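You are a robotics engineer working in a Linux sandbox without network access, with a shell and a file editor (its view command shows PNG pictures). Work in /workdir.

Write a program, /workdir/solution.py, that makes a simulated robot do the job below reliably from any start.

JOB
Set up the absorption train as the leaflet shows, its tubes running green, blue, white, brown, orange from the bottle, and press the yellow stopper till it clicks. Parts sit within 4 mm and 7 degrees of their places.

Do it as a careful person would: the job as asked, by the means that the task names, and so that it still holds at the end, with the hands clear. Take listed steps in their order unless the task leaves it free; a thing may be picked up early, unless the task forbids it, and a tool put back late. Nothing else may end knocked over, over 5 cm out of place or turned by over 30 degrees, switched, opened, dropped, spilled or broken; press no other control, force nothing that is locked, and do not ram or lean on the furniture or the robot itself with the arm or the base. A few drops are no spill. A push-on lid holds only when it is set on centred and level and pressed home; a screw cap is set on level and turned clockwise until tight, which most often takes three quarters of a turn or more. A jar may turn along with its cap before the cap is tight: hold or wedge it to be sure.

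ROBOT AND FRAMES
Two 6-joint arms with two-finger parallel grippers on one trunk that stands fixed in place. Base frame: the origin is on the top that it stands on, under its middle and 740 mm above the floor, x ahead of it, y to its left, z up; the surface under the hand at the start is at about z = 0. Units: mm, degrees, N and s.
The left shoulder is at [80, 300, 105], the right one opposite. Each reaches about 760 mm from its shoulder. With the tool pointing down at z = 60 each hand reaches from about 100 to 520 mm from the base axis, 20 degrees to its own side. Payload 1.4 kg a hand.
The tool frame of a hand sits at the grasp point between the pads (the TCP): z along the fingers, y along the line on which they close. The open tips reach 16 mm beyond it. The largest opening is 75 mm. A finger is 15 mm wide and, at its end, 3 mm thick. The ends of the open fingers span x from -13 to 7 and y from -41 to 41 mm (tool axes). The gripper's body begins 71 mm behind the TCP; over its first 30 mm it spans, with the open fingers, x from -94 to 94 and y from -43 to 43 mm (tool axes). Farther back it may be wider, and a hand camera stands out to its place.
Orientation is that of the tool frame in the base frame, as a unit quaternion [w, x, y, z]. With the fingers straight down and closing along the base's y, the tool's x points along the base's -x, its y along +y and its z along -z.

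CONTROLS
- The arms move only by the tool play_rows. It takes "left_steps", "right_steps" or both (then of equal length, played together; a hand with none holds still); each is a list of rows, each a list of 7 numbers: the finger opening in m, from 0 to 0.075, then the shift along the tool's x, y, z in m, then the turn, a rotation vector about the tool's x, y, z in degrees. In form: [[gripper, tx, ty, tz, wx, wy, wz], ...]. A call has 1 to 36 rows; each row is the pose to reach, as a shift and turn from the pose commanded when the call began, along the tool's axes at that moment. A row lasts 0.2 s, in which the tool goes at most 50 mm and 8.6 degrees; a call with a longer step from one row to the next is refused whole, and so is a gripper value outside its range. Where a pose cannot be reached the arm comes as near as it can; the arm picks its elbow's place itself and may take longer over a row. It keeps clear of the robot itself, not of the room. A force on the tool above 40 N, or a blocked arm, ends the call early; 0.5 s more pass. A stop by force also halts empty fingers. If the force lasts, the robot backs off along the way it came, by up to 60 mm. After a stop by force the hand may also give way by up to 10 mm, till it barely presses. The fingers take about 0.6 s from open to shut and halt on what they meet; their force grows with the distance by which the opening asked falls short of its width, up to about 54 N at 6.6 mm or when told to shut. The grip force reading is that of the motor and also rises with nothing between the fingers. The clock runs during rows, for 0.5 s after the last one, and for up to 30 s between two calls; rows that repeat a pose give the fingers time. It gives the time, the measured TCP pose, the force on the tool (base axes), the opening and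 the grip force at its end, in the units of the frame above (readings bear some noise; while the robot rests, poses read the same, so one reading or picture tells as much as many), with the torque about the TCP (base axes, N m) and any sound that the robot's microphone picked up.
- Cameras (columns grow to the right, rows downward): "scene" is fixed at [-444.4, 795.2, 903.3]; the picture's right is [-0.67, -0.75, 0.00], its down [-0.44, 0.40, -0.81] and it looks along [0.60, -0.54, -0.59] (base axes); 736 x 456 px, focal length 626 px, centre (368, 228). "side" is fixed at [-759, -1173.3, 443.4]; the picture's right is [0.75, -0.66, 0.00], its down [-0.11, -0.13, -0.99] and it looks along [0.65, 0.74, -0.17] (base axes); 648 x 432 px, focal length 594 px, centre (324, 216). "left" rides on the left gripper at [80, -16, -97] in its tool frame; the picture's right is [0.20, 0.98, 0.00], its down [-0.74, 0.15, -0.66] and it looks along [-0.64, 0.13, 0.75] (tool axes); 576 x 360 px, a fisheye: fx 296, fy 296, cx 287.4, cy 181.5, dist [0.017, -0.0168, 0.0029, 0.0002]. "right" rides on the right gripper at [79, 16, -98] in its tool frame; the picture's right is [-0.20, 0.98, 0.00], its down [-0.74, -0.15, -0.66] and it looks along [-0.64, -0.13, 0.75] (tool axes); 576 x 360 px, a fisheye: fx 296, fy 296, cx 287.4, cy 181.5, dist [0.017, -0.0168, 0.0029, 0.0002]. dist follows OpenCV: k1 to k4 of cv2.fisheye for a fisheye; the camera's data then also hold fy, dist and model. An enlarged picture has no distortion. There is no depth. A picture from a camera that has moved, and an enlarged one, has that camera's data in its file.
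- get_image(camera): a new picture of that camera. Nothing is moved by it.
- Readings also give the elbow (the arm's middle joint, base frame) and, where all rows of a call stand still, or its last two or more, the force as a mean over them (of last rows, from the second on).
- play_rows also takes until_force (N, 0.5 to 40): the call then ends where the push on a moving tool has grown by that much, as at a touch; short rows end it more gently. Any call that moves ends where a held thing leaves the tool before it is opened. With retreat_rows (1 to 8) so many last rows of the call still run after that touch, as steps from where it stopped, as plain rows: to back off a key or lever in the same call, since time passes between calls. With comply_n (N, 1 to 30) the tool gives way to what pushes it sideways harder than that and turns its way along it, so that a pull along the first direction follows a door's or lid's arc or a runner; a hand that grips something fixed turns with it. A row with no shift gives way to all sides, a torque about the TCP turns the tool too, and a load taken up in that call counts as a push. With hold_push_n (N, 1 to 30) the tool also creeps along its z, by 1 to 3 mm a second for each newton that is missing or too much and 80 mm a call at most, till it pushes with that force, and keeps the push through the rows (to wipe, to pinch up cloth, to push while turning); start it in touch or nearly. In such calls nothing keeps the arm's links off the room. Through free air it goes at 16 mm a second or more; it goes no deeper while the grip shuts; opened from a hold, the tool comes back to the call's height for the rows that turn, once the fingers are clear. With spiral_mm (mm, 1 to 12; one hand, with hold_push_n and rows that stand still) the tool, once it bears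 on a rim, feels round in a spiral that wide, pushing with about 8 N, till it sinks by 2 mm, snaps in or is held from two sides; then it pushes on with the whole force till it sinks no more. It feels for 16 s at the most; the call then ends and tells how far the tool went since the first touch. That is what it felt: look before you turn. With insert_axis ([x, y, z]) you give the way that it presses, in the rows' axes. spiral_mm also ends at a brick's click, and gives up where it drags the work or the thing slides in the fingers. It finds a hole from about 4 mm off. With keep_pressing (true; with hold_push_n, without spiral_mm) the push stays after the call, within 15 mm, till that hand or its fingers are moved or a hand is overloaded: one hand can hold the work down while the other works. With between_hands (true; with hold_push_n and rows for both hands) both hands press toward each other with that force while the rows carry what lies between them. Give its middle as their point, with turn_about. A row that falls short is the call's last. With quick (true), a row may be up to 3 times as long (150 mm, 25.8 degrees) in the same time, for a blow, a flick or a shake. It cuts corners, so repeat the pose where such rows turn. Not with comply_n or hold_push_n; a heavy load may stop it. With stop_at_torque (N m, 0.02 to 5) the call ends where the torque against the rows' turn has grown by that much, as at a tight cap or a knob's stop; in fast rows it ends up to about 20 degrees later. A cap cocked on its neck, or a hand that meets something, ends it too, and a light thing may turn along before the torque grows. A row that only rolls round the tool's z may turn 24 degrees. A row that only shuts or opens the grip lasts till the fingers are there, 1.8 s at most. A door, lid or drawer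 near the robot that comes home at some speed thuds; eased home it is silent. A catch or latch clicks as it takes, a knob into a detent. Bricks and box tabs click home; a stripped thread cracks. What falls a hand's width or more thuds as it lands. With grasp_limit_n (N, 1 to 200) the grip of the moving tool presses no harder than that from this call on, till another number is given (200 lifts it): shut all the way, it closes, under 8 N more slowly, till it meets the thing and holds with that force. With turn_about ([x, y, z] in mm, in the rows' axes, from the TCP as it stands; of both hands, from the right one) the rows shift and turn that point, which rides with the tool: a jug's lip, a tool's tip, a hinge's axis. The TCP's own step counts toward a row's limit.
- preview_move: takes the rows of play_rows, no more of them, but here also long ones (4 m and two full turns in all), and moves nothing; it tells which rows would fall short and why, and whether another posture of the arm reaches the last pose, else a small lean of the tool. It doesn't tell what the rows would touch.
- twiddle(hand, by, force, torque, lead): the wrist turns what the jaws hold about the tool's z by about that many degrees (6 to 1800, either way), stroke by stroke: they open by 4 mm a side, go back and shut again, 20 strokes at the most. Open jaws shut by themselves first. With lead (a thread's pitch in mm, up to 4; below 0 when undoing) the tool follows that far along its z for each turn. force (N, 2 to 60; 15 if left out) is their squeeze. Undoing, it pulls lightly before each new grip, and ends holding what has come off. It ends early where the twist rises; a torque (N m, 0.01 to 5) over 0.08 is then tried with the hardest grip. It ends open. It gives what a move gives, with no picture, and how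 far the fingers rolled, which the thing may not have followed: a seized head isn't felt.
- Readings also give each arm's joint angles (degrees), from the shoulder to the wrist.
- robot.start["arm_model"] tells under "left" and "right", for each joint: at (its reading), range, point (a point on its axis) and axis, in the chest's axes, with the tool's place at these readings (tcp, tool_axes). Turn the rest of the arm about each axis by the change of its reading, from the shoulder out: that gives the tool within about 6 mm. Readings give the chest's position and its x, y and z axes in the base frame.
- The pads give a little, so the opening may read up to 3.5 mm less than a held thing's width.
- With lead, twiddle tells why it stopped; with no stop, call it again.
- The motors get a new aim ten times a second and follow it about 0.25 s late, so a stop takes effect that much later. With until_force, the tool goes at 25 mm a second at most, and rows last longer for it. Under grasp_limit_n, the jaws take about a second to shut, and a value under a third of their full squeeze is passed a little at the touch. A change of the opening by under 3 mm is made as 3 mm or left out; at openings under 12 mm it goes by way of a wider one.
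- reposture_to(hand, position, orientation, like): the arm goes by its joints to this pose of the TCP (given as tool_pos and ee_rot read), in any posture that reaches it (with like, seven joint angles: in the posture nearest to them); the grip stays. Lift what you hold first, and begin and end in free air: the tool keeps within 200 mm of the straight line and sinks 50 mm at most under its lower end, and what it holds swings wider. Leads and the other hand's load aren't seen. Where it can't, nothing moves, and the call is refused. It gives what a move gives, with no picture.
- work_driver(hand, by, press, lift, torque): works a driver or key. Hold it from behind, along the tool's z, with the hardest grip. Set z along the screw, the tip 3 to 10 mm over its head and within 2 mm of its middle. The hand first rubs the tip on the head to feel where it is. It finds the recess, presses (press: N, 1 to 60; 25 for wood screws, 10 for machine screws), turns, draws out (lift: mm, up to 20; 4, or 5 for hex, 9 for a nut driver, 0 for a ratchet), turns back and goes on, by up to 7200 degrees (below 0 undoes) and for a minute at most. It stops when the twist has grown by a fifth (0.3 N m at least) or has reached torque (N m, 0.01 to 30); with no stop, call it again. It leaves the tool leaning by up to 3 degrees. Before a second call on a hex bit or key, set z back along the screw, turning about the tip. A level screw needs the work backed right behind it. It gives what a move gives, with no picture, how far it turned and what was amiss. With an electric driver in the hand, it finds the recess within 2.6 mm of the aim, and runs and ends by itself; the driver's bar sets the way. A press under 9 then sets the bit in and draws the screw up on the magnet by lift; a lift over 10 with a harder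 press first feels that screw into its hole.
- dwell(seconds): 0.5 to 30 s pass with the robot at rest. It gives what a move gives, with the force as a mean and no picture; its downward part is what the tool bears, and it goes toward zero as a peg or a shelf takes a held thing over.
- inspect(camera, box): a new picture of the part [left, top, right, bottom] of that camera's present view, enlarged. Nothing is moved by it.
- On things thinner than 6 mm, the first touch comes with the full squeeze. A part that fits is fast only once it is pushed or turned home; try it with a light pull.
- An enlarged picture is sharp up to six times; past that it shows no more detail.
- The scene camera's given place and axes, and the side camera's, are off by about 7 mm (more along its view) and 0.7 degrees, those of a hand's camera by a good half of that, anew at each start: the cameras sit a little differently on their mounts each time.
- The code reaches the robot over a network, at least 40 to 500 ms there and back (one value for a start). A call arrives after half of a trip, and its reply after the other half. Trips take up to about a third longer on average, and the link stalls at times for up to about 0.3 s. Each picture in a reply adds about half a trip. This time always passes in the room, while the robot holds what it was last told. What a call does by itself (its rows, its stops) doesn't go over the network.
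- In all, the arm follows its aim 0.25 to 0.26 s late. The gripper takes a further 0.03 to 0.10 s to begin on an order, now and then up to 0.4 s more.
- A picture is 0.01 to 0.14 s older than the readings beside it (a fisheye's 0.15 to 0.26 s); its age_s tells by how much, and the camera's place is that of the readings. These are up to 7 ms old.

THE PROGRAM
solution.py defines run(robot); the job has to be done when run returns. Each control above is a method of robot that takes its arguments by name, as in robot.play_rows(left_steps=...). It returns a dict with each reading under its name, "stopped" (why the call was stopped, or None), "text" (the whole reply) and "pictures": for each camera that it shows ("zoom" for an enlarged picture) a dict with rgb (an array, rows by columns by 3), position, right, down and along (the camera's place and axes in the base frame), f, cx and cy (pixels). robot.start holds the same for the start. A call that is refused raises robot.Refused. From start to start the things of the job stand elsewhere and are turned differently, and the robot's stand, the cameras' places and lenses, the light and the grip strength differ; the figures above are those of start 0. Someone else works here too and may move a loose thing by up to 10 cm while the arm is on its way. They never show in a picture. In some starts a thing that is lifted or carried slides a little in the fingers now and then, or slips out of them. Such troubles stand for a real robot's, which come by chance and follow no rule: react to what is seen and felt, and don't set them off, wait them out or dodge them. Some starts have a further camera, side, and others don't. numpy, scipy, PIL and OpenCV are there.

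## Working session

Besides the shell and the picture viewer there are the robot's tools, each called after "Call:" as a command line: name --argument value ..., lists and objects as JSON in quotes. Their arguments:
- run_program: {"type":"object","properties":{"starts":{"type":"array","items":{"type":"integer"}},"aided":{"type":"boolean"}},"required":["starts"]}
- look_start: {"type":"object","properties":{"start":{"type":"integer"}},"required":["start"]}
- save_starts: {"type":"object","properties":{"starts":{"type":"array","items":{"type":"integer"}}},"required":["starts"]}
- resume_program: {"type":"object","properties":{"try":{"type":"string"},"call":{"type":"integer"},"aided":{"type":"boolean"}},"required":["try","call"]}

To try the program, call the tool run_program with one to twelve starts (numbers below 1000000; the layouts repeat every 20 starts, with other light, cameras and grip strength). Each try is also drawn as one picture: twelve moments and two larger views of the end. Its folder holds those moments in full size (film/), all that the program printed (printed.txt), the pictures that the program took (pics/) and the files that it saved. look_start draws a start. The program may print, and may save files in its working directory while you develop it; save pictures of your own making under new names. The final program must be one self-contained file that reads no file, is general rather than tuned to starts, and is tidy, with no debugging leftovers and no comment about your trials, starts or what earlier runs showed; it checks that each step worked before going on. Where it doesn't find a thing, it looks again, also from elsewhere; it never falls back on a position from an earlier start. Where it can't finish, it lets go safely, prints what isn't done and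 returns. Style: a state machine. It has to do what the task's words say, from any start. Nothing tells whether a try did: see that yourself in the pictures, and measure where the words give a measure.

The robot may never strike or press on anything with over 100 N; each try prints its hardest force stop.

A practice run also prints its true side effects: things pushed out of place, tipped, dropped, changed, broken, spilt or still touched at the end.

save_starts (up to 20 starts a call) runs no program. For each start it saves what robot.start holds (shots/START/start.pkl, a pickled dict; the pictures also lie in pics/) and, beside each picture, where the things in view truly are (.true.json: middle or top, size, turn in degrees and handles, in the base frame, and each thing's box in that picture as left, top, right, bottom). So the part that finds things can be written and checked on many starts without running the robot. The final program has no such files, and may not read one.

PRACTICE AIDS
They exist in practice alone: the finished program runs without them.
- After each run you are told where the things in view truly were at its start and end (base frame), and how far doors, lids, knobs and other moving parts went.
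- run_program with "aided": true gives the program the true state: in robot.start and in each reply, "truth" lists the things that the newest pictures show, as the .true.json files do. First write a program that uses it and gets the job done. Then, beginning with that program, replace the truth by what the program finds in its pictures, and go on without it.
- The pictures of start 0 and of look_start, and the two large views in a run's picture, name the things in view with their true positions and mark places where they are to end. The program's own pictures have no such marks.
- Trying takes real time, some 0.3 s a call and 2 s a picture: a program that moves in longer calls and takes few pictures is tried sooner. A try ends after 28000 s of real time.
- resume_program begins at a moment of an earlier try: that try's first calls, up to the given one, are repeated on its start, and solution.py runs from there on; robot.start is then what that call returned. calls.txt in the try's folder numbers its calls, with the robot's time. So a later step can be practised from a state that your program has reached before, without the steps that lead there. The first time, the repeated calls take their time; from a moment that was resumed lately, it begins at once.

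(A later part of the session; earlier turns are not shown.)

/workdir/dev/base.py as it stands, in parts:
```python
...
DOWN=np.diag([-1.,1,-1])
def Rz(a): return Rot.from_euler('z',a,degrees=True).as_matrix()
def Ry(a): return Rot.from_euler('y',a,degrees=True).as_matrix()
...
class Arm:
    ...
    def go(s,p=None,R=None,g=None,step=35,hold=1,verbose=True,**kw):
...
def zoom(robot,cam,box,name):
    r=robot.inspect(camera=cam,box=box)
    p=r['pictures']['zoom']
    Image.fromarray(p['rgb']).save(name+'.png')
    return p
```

Call:
run_program --starts '[0]' --aided true

```text
start 0: the program ran to its end; ended at 16 s after 14 calls; force stops 0; side effects: none; picture: runs/003_start0/film.png
truly, at the start (base frame, mm): absorption rack middle [319.0, 65.0, 41.0], turned -92.0 degrees; two-necked bottle middle [265.0, 389.0, 64.0], turned -88.0 degrees; green absorption tube middle [388.0, 348.0, 63.0], turned -88.0 degrees; blue absorption tube middle [382.0, 486.0, 63.0], turned -88.0 degrees; white absorption tube middle [390.0, 302.0, 63.0], turned -88.0 degrees; brown absorption tube middle [384.0, 440.0, 63.0], turned -88.0 degrees; orange absorption tube middle [386.0, 394.0, 63.0], turned -88.0 degrees; glass bridge middle [270.0, -202.0, 30.0], turned -90.0 degrees; glass bridge middle [270.0, -318.0, 30.0], turned -90.0 degrees; glass bridge middle [330.0, -202.0, 30.0], turned -90.0 degrees; glass bridge middle [330.0, -318.0, 30.0], turned -90.0 degrees; glass bridge middle [390.0, -202.0, 30.0], turned -90.0 degrees; guard tube middle [450.0, -310.0, 49.0], turned -90.0 degrees; dropping funnel middle [450.0, -210.0, 57.0], turned -90.0 degrees; funnel stopper middle [390.0, -318.0, 21.0], turned 90.0 degrees; bridge tray middle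 [355.0, -260.0, 9.0], turned -90.0 degrees
truly, at the end (base frame, mm): absorption rack middle [319.0, 65.0, 41.0], turned -92.0 degrees; two-necked bottle middle [265.0, 389.0, 64.0], turned -88.0 degrees; green absorption tube middle [388.0, 348.0, 63.0], turned -88.0 degrees; blue absorption tube middle [382.0, 486.0, 63.0], turned -88.0 degrees; white absorption tube middle [390.0, 302.0, 63.0], turned -88.0 degrees; brown absorption tube middle [384.0, 440.0, 63.0], turned -88.0 degrees; orange absorption tube middle [386.0, 394.0, 63.0], turned -88.0 degrees; glass bridge middle [270.0, -202.0, 30.0], turned -90.0 degrees; glass bridge middle [270.0, -318.0, 30.0], turned -90.0 degrees; glass bridge middle [330.0, -202.0, 30.0], turned -90.0 degrees; glass bridge middle [330.0, -318.0, 30.0], turned -90.0 degrees; glass bridge middle [390.0, -202.0, 30.0], turned -90.0 degrees; guard tube middle [450.0, -310.0, 49.0], turned -90.0 degrees; dropping funnel middle [450.0, -210.0, 57.0], turned -90.0 degrees; funnel stopper middle [390.0, -318.0, 21.0], turned 90.0 degrees; bridge tray middle [355.0, -260.0, 9.0], turned -90.0 degrees
'glass bridge', 'centre': [330.0, -318.0, 30.0], 'size': [69.0, 19.0, 50.0], 'yaw': -90.0, 'tilt': 0, 'foot_top_z': [5.0, 56.0]}, {'name': 'glass bridge', 'centre': [390.0, -202.0, 30.0], 'size': [69.0, 19.0, 50.0], 'yaw': -90.0, 'tilt': 0, 'foot_top_z': [5.0, 56.0]}, {'name': 'guard tube', 'centre': [450.0, -310.0, 49.0], 'size': [19.0, 19.0, 88.0], 'yaw': -90.0, 'tilt': 0, 'foot_top_z': [5.0, 93.0]}, {'name': 'dropping funnel', 'centre': [450.0, -210.0, 57.0], 'size': [34.0, 34.0, 104.0], 'yaw': -90.0, 'tilt': 0, 'foot_top_z': [5.0, 109.0]}, {'name': 'funnel stopper', 'centre': [390.0, -318.0, 21.0], 'size': [19.0, 19.0, 31.0],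 'yaw': 90.0, 'tilt': 0, 'foot_top_z': [5.0, 36.0]}, {'name': 'bridge tray', 'centre': [355.0, -260.0, 9.0], 'size': [250.0, 260.0, 17.0], 'yaw': -90.0, 'tilt': 0, 'foot_top_z': [0.0, 17.0]}]
right cmd [ 398.8 -295.9  218. ] err [  0.6   0.1 -71.6] rot [0.46 0.8  0.11] F [-5.0, -0.3, -3.2] w 74.9 q [0.5, 26.7, 0.0, 66.8, 87.3, 89.5, 0.3] None []
left cmd [400. 150. 260.] err [ -0.7   0.4 -74.7] rot [-0.43  1.97 -0.31] F [1.7, 0.4, 0.6] w 74.9 q [28.3, 4.0, 0.0, 89.7, 56.3, 104.5, 17.3] None []
{'position': array([278.4, 144.9, 223.2]), 'right': array([-0.07,  1.  , -0.05]), 'down': array([0.27, 0.07, 0.96]), 'along': array([ 0.96,  0.05, -0.28]), 'f': 462.4, 'cx': 281.6, 'cy': 427.7, 'age_s': 0.196}
left cmd [400.  30. 260.] err [ -2.5  -2.2 -72.8] rot [-0.6   1.37 -0.26] F [2.4, -2.2, 2.6] w 74.9 q [44.4, 21.9, 0.0, 66.7, 65.6, 112.3, 32.1] None []
{'position': array([276.2,  22.7, 223.7]), 'right': array([-0.06,  1.  , -0.05]), 'down': array([0.26, 0.07, 0.96]), 'along': array([ 0.96,  0.05, -0.27]), 'f': 462.4, 'cx': 281.6, 'cy': 427.7, 'age_s': 0.196}
left cmd [400. 150. 200.] err [ -4.1   0.8 -78.1] rot [0.02 1.52 0.21] F [-2.6, 1.0, -1.6] w 74.9 q [26.5, 10.4, 0.0, 94.2, 54.2, 100.3, 17.8] None []
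{'position': array([283.1, 144. , 179.8]), 'right': array([-0.08,  1.  , -0.03]), 'down': array([0.43, 0.06, 0.9 ]), 'along': array([ 0.9 ,  0.06, -0.43]), 'f': 462.4, 'cx': 281.6, 'cy': 427.7, 'age_s': 0.195}
left cmd [400.  30. 200.] err [ -1.4  -1.  -73.5] rot [-0.97  1.36 -0.13] F [-0.7, 0.2, 0.1] w 74.9 q [41.3, 27.1, 0.0, 70.7, 63.5, 104.6, 31.9] None []
{'position': array([285.5,  23.9, 184.1]), 'right': array([-0.07,  1.  , -0.05]), 'down': array([0.43, 0.08, 0.9 ]), 'along': array([ 0.9 ,  0.05, -0.43]), 'f': 462.4, 'cx': 281.6, 'cy': 427.7, 'age_s': 0.215}
taken
dict_keys(['stopped', 'text', 'taken', 'truth', 'pictures'])
```

```bash
cd /workdir; cut -c1-900 runs/003_start0/printed.txt | head -40; cat runs/003_start0/calls.txt; cd runs/003_start0; python3 -c "
from PIL import Image
W=Image.new('RGB',(576*2,360*4))
for k in range(4):
    W.paste(Image.open(f'v{k}.png'),(0,360*k)); W.paste(Image.open(f'z{k}.png'),(576,360*k))
W.save('/workdir/tmp/a.png')"
```

```text
left cmd [395.2 296.  225.1] err [ -0.1  -0.2 -78.8] rot [-0.34  1.6  -0.11] F [-0.8, 0.4, -1.6] w 74.9 q [0.5, 26.4, 0.0, 67.3, 87.9, 89.6, 0.4] None []
time: 1.0
left_tool_pos: [395.1, 295.8, 146.3]
left_ee_rot: [-0.014, 0.001, 1.0, -0.003]
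left_ft_force: [-0.8, 0.4, -1.6]
left_torque: [0.0, 0.02, -0.02]
left_width: 74.9
left_gripper_force: 0.1
left_joint angles: [0.5, 26.4, 0.0, 67.3, 87.9, 89.6, 0.4]
left_elbow: [197.0, 298.9, 341.2]
left hand out of reach, approached as far as the arm can: row 1 (row 1: joint 4 at its end (1 is at the shoulder); short by 23.0 mm and 0.0 degrees)
right_tool_pos: [398.9, -295.7, 117.9]
right_ee_rot: [-0.014, -0.001, 1.0, 0.004]
right_ft_force: [-0.2, 0.3, -1.1]
right_torque: [0.0, 0.01, 0.03]
right_width: 74.9
right_gripper_force: 0.1
right_joint angles: [0.4, 26.6, 0.0, 73.6, 81.5, 89.5, 0.3]
right_elbow: [198.2, -298.9, 340.9]
left joints allow a turn about the tool's z of: [120.0, -120.0]
chest position: [0.2, -0.0, 105.1]
chest axes: [[1.0, 0.0, 0.0], [0.0, 1.0, 0.0], [0.0, 0.0, 1.0]]
dict_keys(['stopped', 'text', 'time', 'left_tool_pos', 'left_ee_rot', 'left_ft_force', 'left_torque', 'left_width', 'left_gripper_force', 'left_joint angles', 'left_elbow', 'left hand out of reach, approached as far as the arm can', 'right_tool_pos', 'right_ee_rot', 'right_ft_force', 'right_torque', 'right_width', 'right_gripper_force', 'right_joint angles', 'right_elbow', "left joints allow a turn about the tool's z of", 'chest position', 'chest axes', 'truth', 'pictures'])
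[{'name': 'absorption rack', 'centre': [319.0, 65.0, 41.0], 'size': [324.0, 100.0, 81.0], 'yaw': -92.0, 'tilt': 0, 'foot_top_z': [0.0, 81.0]}, {'name': 'two-necked bottle', 'centre': [265.0, 389.0, 64.0], 'size': [40.0, 62.0, 120.0], 'yaw': -88.0, 'tilt': 0, 'foot_top_z': [4.0, 124.0]}, {'name': 'green absorption tube', 'centre': [388.0, 348.0, 63.0], 'size': [21.0, 58.0, 122.0], 'yaw': -88.0, 'tilt': 1, 'foot_top_z': [2.0, 125.0]}, {'name': 'blue absorption tube', 'centre': [382.0, 486.0, 63.0], 'size': [21.0, 58.0, 122.0], 'yaw': -88.0, 'tilt': 1, 'foot_top_z': [2.0, 125.0]}, {'name': 'white absorption tube', 'centre': [390.0, 302.0, 63.0], 'size': [21.0, 58.0, 122.0], 'yaw': -88.0, 'tilt': 1, 'foot_top_z': [2.0, 125.0]}, {'name': 'brown absorption tube', 'centre': [384.0, 440.0, 63.0], 'size': [21.0, 58.0, 122.0], 'yaw': -88.0, 'tilt': 1, 'foot_top_z': [2.0, 125.0]}, {'name': 'orange 
right cmd [ 398.8 -295.9  218. ] err [  0.6   0.1 -71.6] rot [0.46 0.8  0.11] F [-5.0, -0.3, -3.2] w 74.9 q [0.5, 26.7, 0.0, 66.8, 87.3, 89.5, 0.3] None []
left cmd [400. 150. 260.] err [ -0.7   0.4 -74.7] rot [-0.43  1.97 -0.31] F [1.7, 0.4, 0.6] w 74.9 q [28.3, 4.0, 0.0, 89.7, 56.3, 104.5, 17.3] None []
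{'position': array([278.4, 144.9, 223.2]), 'right': array([-0.07,  1.  , -0.05]), 'down': array([0.27, 0.07, 0.96]), 'along': array([ 0.96,  0.05, -0.28]), 'f': 462.4, 'cx': 281.6, 'cy': 427.7, 'age_s': 0.196}
left cmd [400.  30. 260.] err [ -2.5  -2.2 -72.8] rot [-0.6   1.37 -0.26] F [2.4, -2.2, 2.6] w 74.9 q [44.4, 21.9, 0.0, 66.7, 65.6, 112.3, 32.1] None []
{'position': array([276.2,  22.7, 223.7]), 'right': array([-0.06,  1.  , -0.05]), 'down': array([0.26, 0.07, 0.96]), 'along': array([ 0.96,  0.05, -0.27]), 'f': 462.4, 'cx': 281.6, 'cy': 427.7, 'age_s': 0.196}
left cmd [400. 150. 200.] err [ -4.1   0.8 -78.1] rot [0.02 1.52 0.21] F [-2.6, 1.0, -1.6] w 74.9 q [26.5, 10.4, 0.0, 94.2, 54.2, 100.3, 17.8] None []
{'position': array([283.1, 144. , 179.8]), 'right': array([-0.08,  1.  , -0.03]), 'down': array([0.43, 0.06, 0.9 ]), 'along': array([ 0.9 ,  0.06, -0.43]), 'f': 462.4, 'cx': 281.6, 'cy': 427.7, 'age_s': 0.195}
left cmd [400.  30. 200.] err [ -1.4  -1.  -73.5] rot [-0.97  1.36 -0.13] F [-0.7, 0.2, 0.1] w 74.9 q [41.3, 27.1, 0.0, 70.7, 63.5, 104.6, 31.9] None []
{'position': array([285.5,  23.9, 184.1]), 'right': array([-0.07,  1.  , -0.05]), 'down': array([0.43, 0.08, 0.9 ]), 'along': array([ 0.9 ,  0.05, -0.43]), 'f': 462.4, 'cx': 281.6, 'cy': 427.7, 'age_s': 0.215}
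taken
dict_keys(['stopped', 'text', 'taken', 'truth', 'pictures'])
1 1.0 s play_rows
2 2.1 s play_rows
3 4.4 s play_rows
4 4.9 s get_image
5 5.6 s inspect
6 7.9 s play_rows
7 8.3 s get_image
8 9.1 s inspect
9 11.4 s play_rows
10 11.8 s get_image
11 12.6 s inspect
12 14.9 s play_rows
13 15.3 s get_image
14 16.1 s inspect
```

View /workdir/tmp/a.png

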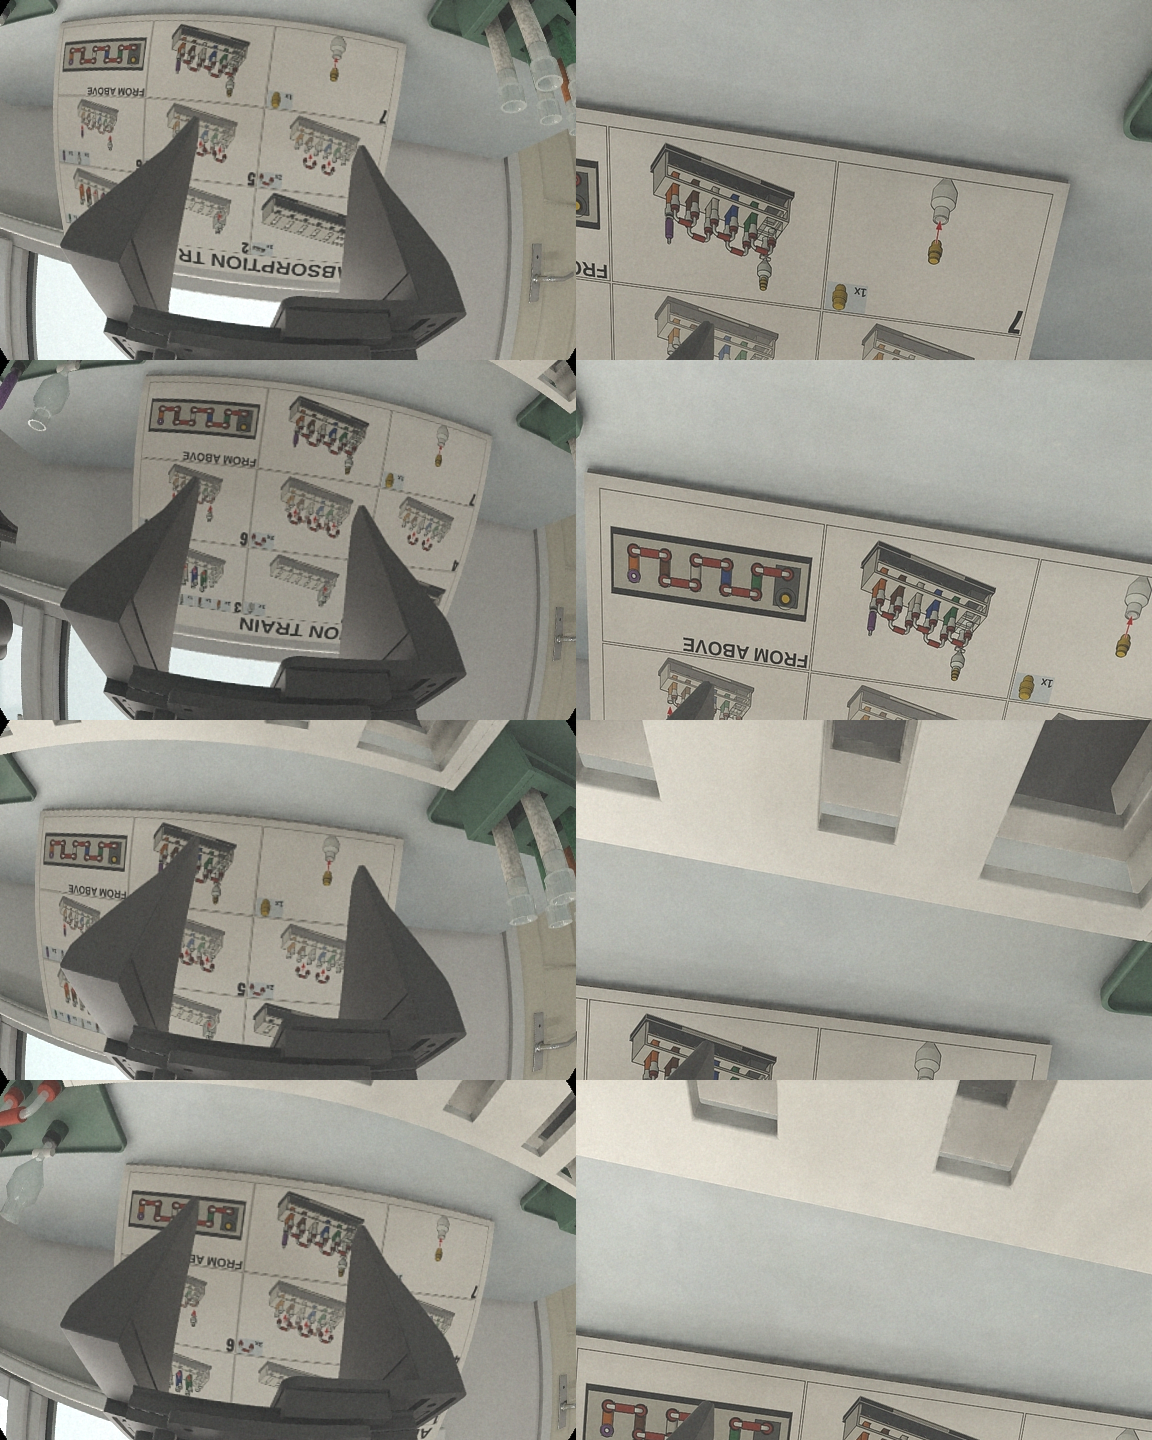

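```bash
cd /workdir; cat > dev/kin.py <<'EOF'
import numpy as np
from scipy.spatial.transform import Rotation as Rot
IDX=[0,1,3,4,5,6]
def rodr(a,t):
    K=np.array([[0,-a[2],a[1]],[a[2],0,-a[0]],[-a[1],a[0],0]])
    return np.eye(3)+np.sin(t)*K+(1-np.cos(t))*K@K
class Kin:
    def __init__(s,start,side):
        m=start['arm_model'][side]
        c=np.array(start['chest position'],float); A=np.array(start['chest axes'],float).T
        s.at=np.array(m['at'])[IDX]; s.rng=np.array(m['range'])[IDX]
        s.pt=np.array(m['point'])[IDX]@A.T+c; s.ax=np.array(m['axis'])[IDX]@A.T
        s.ax/=np.linalg.norm(s.ax,axis=1)[:,None]
        s.tcp=A@np.array(m['tcp'])+c; s.Rt=Rot.from_matrix(A@np.array(m['tool_axes']).T).as_matrix()
    def fk(s,q,full=False):
        R=np.eye(3); t=np.zeros(3); P=[];X=[]
        for i in range(6):
            P.append(R@s.pt[i]+t); X.append(R@s.ax[i])
            Ri=rodr(s.ax[i],np.radians(q[i]-s.at[i]))
            t=R@(s.pt[i]-Ri@s.pt[i])+t; R=R@Ri
        p=R@s.tcp+t; Rt=R@s.Rt
        if full: return p,Rt,np.array(P),np.array(X)
        return p,Rt
    def jac(s,q):
        p,R,P,X=s.fk(q,True)
        return p,R,np.vstack([np.cross(X,p-P).T,X.T])
    def ik(s,p,R,q0=None):
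        q=np.array(s.at if q0 is None else q0,float)
        for it in range(60):
            pp,RR,J=s.jac(q)
            e=np.r_[p-pp,200*Rot.from_matrix(R@RR.T).as_rotvec()]
            if np.linalg.norm(e)<0.02: break
            J[3:]*=200
            dq=np.linalg.solve(J.T@J+25*np.eye(6),J.T@e)
            dq*=min(1,0.35/np.abs(dq).max())
            q+=np.degrees(dq)
        return q,np.linalg.norm(e)
    def margin(s,q): return np.minimum(q-s.rng[:,0],s.rng[:,1]-q)
EOF
cat > tmp/ws.py <<'EOF'
import sys; sys.path.insert(0,'dev')
from kin import *; from base import *
st=pickle.load(open('shots/0/start.pkl','rb'))
k=Kin(st,'left')
for tilt in (0,10,20,30,45):
  print('tilt',tilt)
  for r in (120,160,200,250,300,350,400,450,500,550):
    zs=[]
    q=None
    for z in range(0,420,10):
        qq,e=k.ik(np.array([60+r,300,z]),Ry(-tilt)@DOWN,q)
        if e<0.5:
            q=qq
            if k.margin(qq).min()>0: zs.append(z)
    print('  r',r,(zs[0],zs[-1]) if zs else None,end='')
  print()
for i in range(20):
    s=pickle.load(open(f'shots/{i}/start.pkl','rb'))
    print(i,s['left_tool_pos'],s['left_ee_rot'],s['right_tool_pos'],s['right_ee_rot'],s['chest position'],s['arm_model']['left']['point'][0],list(s['pictures']),s['pictures']['left']['f'],s['pictures']['right']['f'],s['pictures']['left']['cx'],s['pictures']['left']['cy'])
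EOF
python3 tmp/ws.py
```

```text
tilt 0
  r 120 (0, 150)  r 160 (0, 170)  r 200 (0, 170)  r 250 (0, 170)  r 300 (0, 160)  r 350 (0, 140)  r 400 (0, 110)  r 450 (0, 50)  r 500 None  r 550 None
tilt 10
  r 120 (0, 180)  r 160 (0, 200)  r 200 (0, 210)  r 250 (0, 210)  r 300 (0, 210)  r 350 (0, 190)  r 400 (0, 170)  r 450 (0, 120)  r 500 (0, 40)  r 550 None
tilt 20
  r 120 (0, 210)  r 160 (0, 230)  r 200 (0, 250)  r 250 (0, 250)  r 300 (0, 250)  r 350 (0, 250)  r 400 (0, 220)  r 450 (0, 190)  r 500 (0, 130)  r 550 (0, 30)
tilt 30
  r 120 (0, 240)  r 160 (0, 270)  r 200 (0, 290)  r 250 (0, 300)  r 300 (0, 300)  r 350 (0, 300)  r 400 (0, 280)  r 450 (0, 250)  r 500 (0, 200)  r 550 (0, 130)
tilt 45
  r 120 (30, 310)  r 160 (0, 340)  r 200 (0, 360)  r 250 (0, 370)  r 300 (0, 370)  r 350 (0, 370)  r 400 (0, 350)  r 450 (0, 330)  r 500 (0, 290)  r 550 (0, 240)
0 [395.2, 296.0, 145.1] [-0.014, 0.0, 1.0, -0.003] [398.8, -295.9, 118.0] [-0.015, -0.001, 1.0, 0.003] [0.2, -0.0, 105.1] [60.0, 300.0, -40.9] ['scene', 'right', 'left', 'side'] 296.0 296.0 287.4 181.5
1 [224.5, 504.4, 124.2] [0.001, 0.0, 1.0, 0.007] [398.3, -296.2, 119.2] [-0.016, 0.0, 1.0, 0.003] [-0.1, 0.3, 105.0] [60.0, 300.0, -40.9] ['scene', 'right', 'left', 'side'] 296.0 296.0 287.4 181.5
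2 [221.5, 504.3, 122.5] [-0.004, 0.0, 1.0, 0.002] [396.2, -296.0, 125.3] [-0.018, 0.001, 1.0, 0.004] [-0.0, -0.1, 105.1] [60.0, 300.0, -40.9] ['scene', 'right', 'left', 'side'] 296.0 296.0 287.4 181.5
3 [215.3, 507.5, 126.6] [0.0, 0.002, 1.0, 0.004] [398.2, -296.1, 126.7] [-0.01, -0.001, 1.0, 0.004] [0.0, -0.0, 104.9] [60.0, 300.0, -40.9] ['scene', 'right', 'left', 'side'] 296.0 296.0 287.4 181.5
4 [219.5, 507.9, 120.9] [-0.004, 0.001, 1.0, -0.002] [397.5, -296.4, 115.1] [-0.009, -0.001, 1.0, 0.003] [0.0, -0.1, 105.0] [60.0, 300.0, -40.9] ['scene', 'right', 'left', 'side'] 296.0 296.0 287.4 181.5
5 [398.3, 296.0, 124.1] [-0.009, 0.0, 1.0, -0.003] [399.8, -295.8, 126.3] [-0.004, 0.0, 1.0, 0.005] [-0.1, 0.1, 105.1] [60.0, 300.0, -40.9] ['scene', 'right', 'left', 'side'] 296.0 296.0 287.4 181.5
6 [188.3, 523.9, 123.5] [-0.004, -0.001, 1.0, 0.003] [398.7, -296.3, 119.1] [-0.016, 0.001, 1.0, 0.003] [-0.1, -0.0, 105.0] [60.0, 300.0, -40.9] ['scene', 'right', 'left', 'side'] 296.0 296.0 287.4 181.5
7 [186.0, 625.4, 112.6] [-0.002, -0.003, 1.0, 0.003] [397.9, -296.7, 119.5] [-0.016, 0.002, 1.0, 0.003] [-0.1, 0.1, 105.0] [60.0, 300.0, -40.9] ['scene', 'right', 'left', 'side'] 296.0 296.0 287.4 181.5
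8 [397.8, 296.3, 127.2] [-0.009, -0.001, 1.0, -0.003] [250.4, -486.2, 119.8] [-0.002, 0.001, 1.0, -0.003] [0.1, -0.0, 104.8] [60.0, 300.0, -40.9] ['scene', 'right', 'left', 'side'] 296.0 296.0 287.4 181.5
9 [204.8, 621.3, 120.6] [0.002, -0.004, 1.0, 0.01] [398.6, -297.1, 118.9] [-0.016, -0.01, 1.0, 0.004] [0.0, -0.1, 104.9] [60.0, 300.0, -40.9] ['scene', 'right', 'left', 'side'] 296.0 296.0 287.4 181.5
10 [229.6, 503.1, 121.9] [0.006, 0.002, 1.0, 0.005] [398.8, -296.4, 119.2] [-0.013, 0.0, 1.0, 0.004] [-0.0, 0.0, 104.9] [60.0, 300.0, -40.9] ['scene', 'right', 'left', 'side'] 296.0 296.0 287.4 181.5
11 [160.3, 538.5, 123.2] [0.003, -0.002, 1.0, 0.001] [396.3, -296.2, 125.9] [-0.017, 0.001, 1.0, 0.003] [0.0, 0.0, 105.0] [60.0, 300.0, -40.9] ['scene', 'right', 'left', 'side'] 296.0 296.0 287.4 181.5
12 [197.2, 518.2, 122.8] [-0.004, 0.0, 1.0, 0.002] [399.5, -296.5, 119.1] [-0.013, 0.001, 1.0, 0.003] [-0.1, -0.0, 105.1] [60.0, 300.0, -40.9] ['scene', 'right', 'left', 'side'] 296.0 296.0 287.4 181.5
13 [229.0, 502.4, 113.7] [0.003, 0.001, 1.0, 0.0] [398.8, -296.4, 119.0] [-0.015, -0.001, 1.0, 0.002] [0.1, 0.0, 105.0] [60.0, 300.0, -40.9] ['scene', 'right', 'left', 'side'] 296.0 296.0 287.4 181.5
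14 [220.4, 501.1, 129.0] [0.0, -0.003, 1.0, -0.003] [397.8, -296.1, 119.2] [-0.017, 0.0, 1.0, 0.004] [0.1, 0.2, 105.0] [60.0, 300.0, -40.9] ['scene', 'right', 'left', 'side'] 296.0 296.0 287.4 181.5
15 [226.3, 502.7, 124.7] [0.002, -0.002, 1.0, 0.004] [399.5, -297.0, 118.4] [-0.013, -0.006, 1.0, 0.003] [-0.0, 0.1, 105.1] [60.0, 300.0, -40.9] ['scene', 'right', 'left', 'side'] 296.0 296.0 287.4 181.5
16 [199.8, 620.8, 113.6] [0.004, -0.002, 1.0, 0.005] [398.9, -296.6, 116.9] [-0.014, 0.004, 1.0, 0.002] [-0.0, -0.0, 105.1] [60.0, 300.0, -40.9] ['scene', 'right', 'left', 'side'] 296.0 296.0 287.4 181.5
17 [400.3, 296.2, 123.1] [-0.005, 0.001, 1.0, -0.004] [397.3, -296.4, 127.0] [-0.01, 0.001, 1.0, 0.003] [0.1, 0.1, 104.9] [60.0, 300.0, -40.9] ['scene', 'right', 'left', 'side'] 296.0 296.0 287.4 181.5
18 [226.8, 502.7, 123.1] [0.001, -0.002, 1.0, 0.005] [399.4, -296.2, 119.1] [-0.013, 0.0, 1.0, 0.003] [0.1, -0.0, 105.1] [60.0, 300.0, -40.9] ['scene', 'right', 'left', 'side'] 296.0 296.0 287.4 181.5
19 [215.7, 512.8, 118.8] [0.002, 0.001, 1.0, 0.003] [398.8, -296.9, 117.8] [-0.014, 0.002, 1.0, 0.003] [0.1, -0.1, 105.1] [60.0, 300.0, -40.9] ['scene', 'right', 'left', 'side'] 296.0 296.0 287.4 181.5
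```

```bash
cd /workdir; cat dev/base.py dev/kin.py > solution.py; cat >> solution.py <<'EOF'
def run(robot):
    L=Arm(robot,'left'); R=Arm(robot,'right')
    zoom(robot,'scene',[400,20,560,170],'gripper_r')
    zoom(robot,'scene',[190,100,340,270],'gripper_l')
    L.go([420,296,200],Ry(-30)@DOWN)
    R.go([420,-296,200],Ry(-30)@DOWN)
    L.go([300,560,260],Rz(45)@Ry(-35)@DOWN)
    R.go([300,-560,260],Rz(-45)@Ry(-35)@DOWN)
    zoom(robot,'scene',[200,80,400,270],'leaf')
    for i,b in enumerate([[160,240,300,350],[240,295,320,380],[410,150,490,215],[440,170,540,245],[305,200,460,315]]):
        zoom(robot,'scene',b,f's{i}')
    L.go([400,300,260],Ry(-40)@DOWN)
    for k,(x,y,z,t) in enumerate([(440,150,300,-45),(440,60,300,-45),(430,60,240,-45),(430,150,240,-45)]):
        L.go([x,y,z],Ry(t)@DOWN)
        r=robot.get_image(camera='left')
        Image.fromarray(r['pictures']['left']['rgb']).save(f'v{k}.png')
        for j,b in enumerate([[60,20,260,145],[200,20,400,145],[200,130,360,230],[200,210,360,310]]):
            zoom(robot,'left',b,f'z{k}{j}')
EOF
```

```text
(no output)
```

Call:
run_program --starts '[0]'

```text
start 0: the program ran to its end; ended at 42 s after 37 calls; force stops 0; side effects: none; picture: runs/004_start0/film.png
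truly, at the start (base frame, mm): absorption rack middle [319.0, 65.0, 41.0], turned -92.0 degrees; two-necked bottle middle [265.0, 389.0, 64.0], turned -88.0 degrees; green absorption tube middle [388.0, 348.0, 63.0], turned -88.0 degrees; blue absorption tube middle [382.0, 486.0, 63.0], turned -88.0 degrees; white absorption tube middle [390.0, 302.0, 63.0], turned -88.0 degrees; brown absorption tube middle [384.0, 440.0, 63.0], turned -88.0 degrees; orange absorption tube middle [386.0, 394.0, 63.0], turned -88.0 degrees; glass bridge middle [270.0, -202.0, 30.0], turned -90.0 degrees; glass bridge middle [270.0, -318.0, 30.0], turned -90.0 degrees; glass bridge middle [330.0, -202.0, 30.0], turned -90.0 degrees; glass bridge middle [330.0, -318.0, 30.0], turned -90.0 degrees; glass bridge middle [390.0, -202.0, 30.0], turned -90.0 degrees; guard tube middle [450.0, -310.0, 49.0], turned -90.0 degrees; dropping funnel middle [450.0, -210.0, 57.0], turned -90.0 degrees; funnel stopper middle [390.0, -318.0, 21.0], turned 90.0 degrees; bridge tray middle [355.0, -260.0, 9.0], turned -90.0 degrees
truly, at the end (base frame, mm): absorption rack middle [319.0, 65.0, 41.0], turned -92.0 degrees; two-necked bottle middle [265.0, 389.0, 64.0], turned -88.0 degrees; green absorption tube middle [388.0, 348.0, 63.0], turned -88.0 degrees; blue absorption tube middle [382.0, 486.0, 63.0], turned -88.0 degrees; white absorption tube middle [390.0, 302.0, 63.0], turned -88.0 degrees; brown absorption tube middle [384.0, 440.0, 63.0], turned -88.0 degrees; orange absorption tube middle [386.0, 394.0, 63.0], turned -88.0 degrees; glass bridge middle [270.0, -202.0, 30.0], turned -90.0 degrees; glass bridge middle [270.0, -318.0, 30.0], turned -90.0 degrees; glass bridge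 middle [330.0, -202.0, 30.0], turned -90.0 degrees; glass bridge middle [330.0, -318.0, 30.0], turned -90.0 degrees; glass bridge middle [390.0, -202.0, 30.0], turned -90.0 degrees; guard tube middle [450.0, -310.0, 49.0], turned -90.0 degrees; dropping funnel middle [450.0, -210.0, 57.0], turned -90.0 degrees; funnel stopper middle [390.0, -318.0, 21.0], turned 90.0 degrees; absorption train leaflet middle [605.0, 60.0, 133.0], turned -90.0 degrees
left cmd [420. 296. 200.] err [1.6 0.4 0.4] rot [-0.11  0.09 -0.03] F [0.4, 0.9, -0.5] w 74.9 q [0.6, 3.4, 0.0, 86.1, 60.7, 90.2, 0.5] None []
right cmd [ 420. -296.  200.] err [ 0.8 -0.3 -1.9] rot [0.22 0.34 0.06] F [1.4, -0.1, 0.8] w 74.9 q [0.5, 3.3, 0.0, 86.7, 60.3, 90.0, 0.6] None []
left cmd [300. 560. 260.] err [1.  0.5 1.1] rot [ 0.31 -0.02 -0.15] F [-2.8, -2.3, -4.5] w 74.9 q [-47.6, 1.6, 0.0, 75.3, 68.0, 88.6, -2.4] None []
right cmd [ 300. -560.  260.] err [ 0.2 -2.8 -0.3] rot [-0.32 -0.13  0.06] F [0.6, -0.1, 0.5] w 74.9 q [-48.1, 1.6, 0.0, 75.7, 67.5, 88.2, -2.6] None []
left cmd [400. 300. 260.] err [-0.9  1.7  0.7] rot [-0.25  0.12  0.03] F [0.1, 0.4, 2.1] w 74.9 q [-0.6, -6.5, 0.0, 85.4, 61.2, 89.4, -0.2] None []
left cmd [440. 150. 300.] err [-1.7  0.5  2.7] rot [-0.21  0.23 -0.09] F [-1.2, 0.7, -1.0] w 74.9 q [27.0, 11.1, 0.0, 58.1, 69.1, 108.4, 19.9] None []
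left cmd [440.  60. 300.] err [ 0.6 -0.2  4.8] rot [-0.11  0.33 -0.04] F [1.3, -1.5, 1.9] w 74.9 q [39.1, 33.3, 0.0, 22.6, 86.4, 116.2, 30.1] None []
left cmd [430.  60. 240.] err [ -1.5   0.7 -12.9] rot [ 1.13  1.67 -0.03] F [-0.8, 1.3, -3.1] w 74.9 q [40.2, 16.1, 0.0, 69.2, 59.5, 116.8, 31.0] None []
left cmd [430. 150. 240.] err [ 0.9 -1.6  0.1] rot [0.19 0.33 0.45] F [1.6, -1.7, 0.7] w 74.9 q [28.2, 3.2, 0.0, 82.9, 53.0, 109.7, 21.0] None []
```

```bash
cd /workdir; cat > dev/mont.py <<'EOF'
import sys
from PIL import Image
def mont(out,files,cols=2,rot=False,scale=1):
    ims=[Image.open(f).convert('RGB') for f in files]
    if rot: ims=[i.rotate(180) for i in ims]
    if scale!=1: ims=[i.resize((int(i.width*scale),int(i.height*scale)),Image.LANCZOS) for i in ims]
    w=max(i.width for i in ims); h=max(i.height for i in ims)
    W=Image.new('RGB',(w*cols,h*((len(ims)+cols-1)//cols)))
    for k,i in enumerate(ims): W.paste(i,((k%cols)*w,(k//cols)*h))
    W.save(out)
if __name__=='__main__':
    mont(sys.argv[1],sys.argv[5:],int(sys.argv[2]),sys.argv[3]=='r',float(sys.argv[4]))
EOF
d=runs/004_start0; python3 dev/mont.py tmp/a.png 2 n 1 $d/gripper_r.png $d/leaf.png $d/s0.png $d/s1.png $d/s2.png $d/s4.png; python3 dev/mont.py tmp/b.png 3 r 1 $d/z00.png $d/z01.png $d/z02.png $d/z03.png $d/z10.png $d/z11.png $d/z12.png $d/z13.png $d/z21.png
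```

```text
(no output)
```

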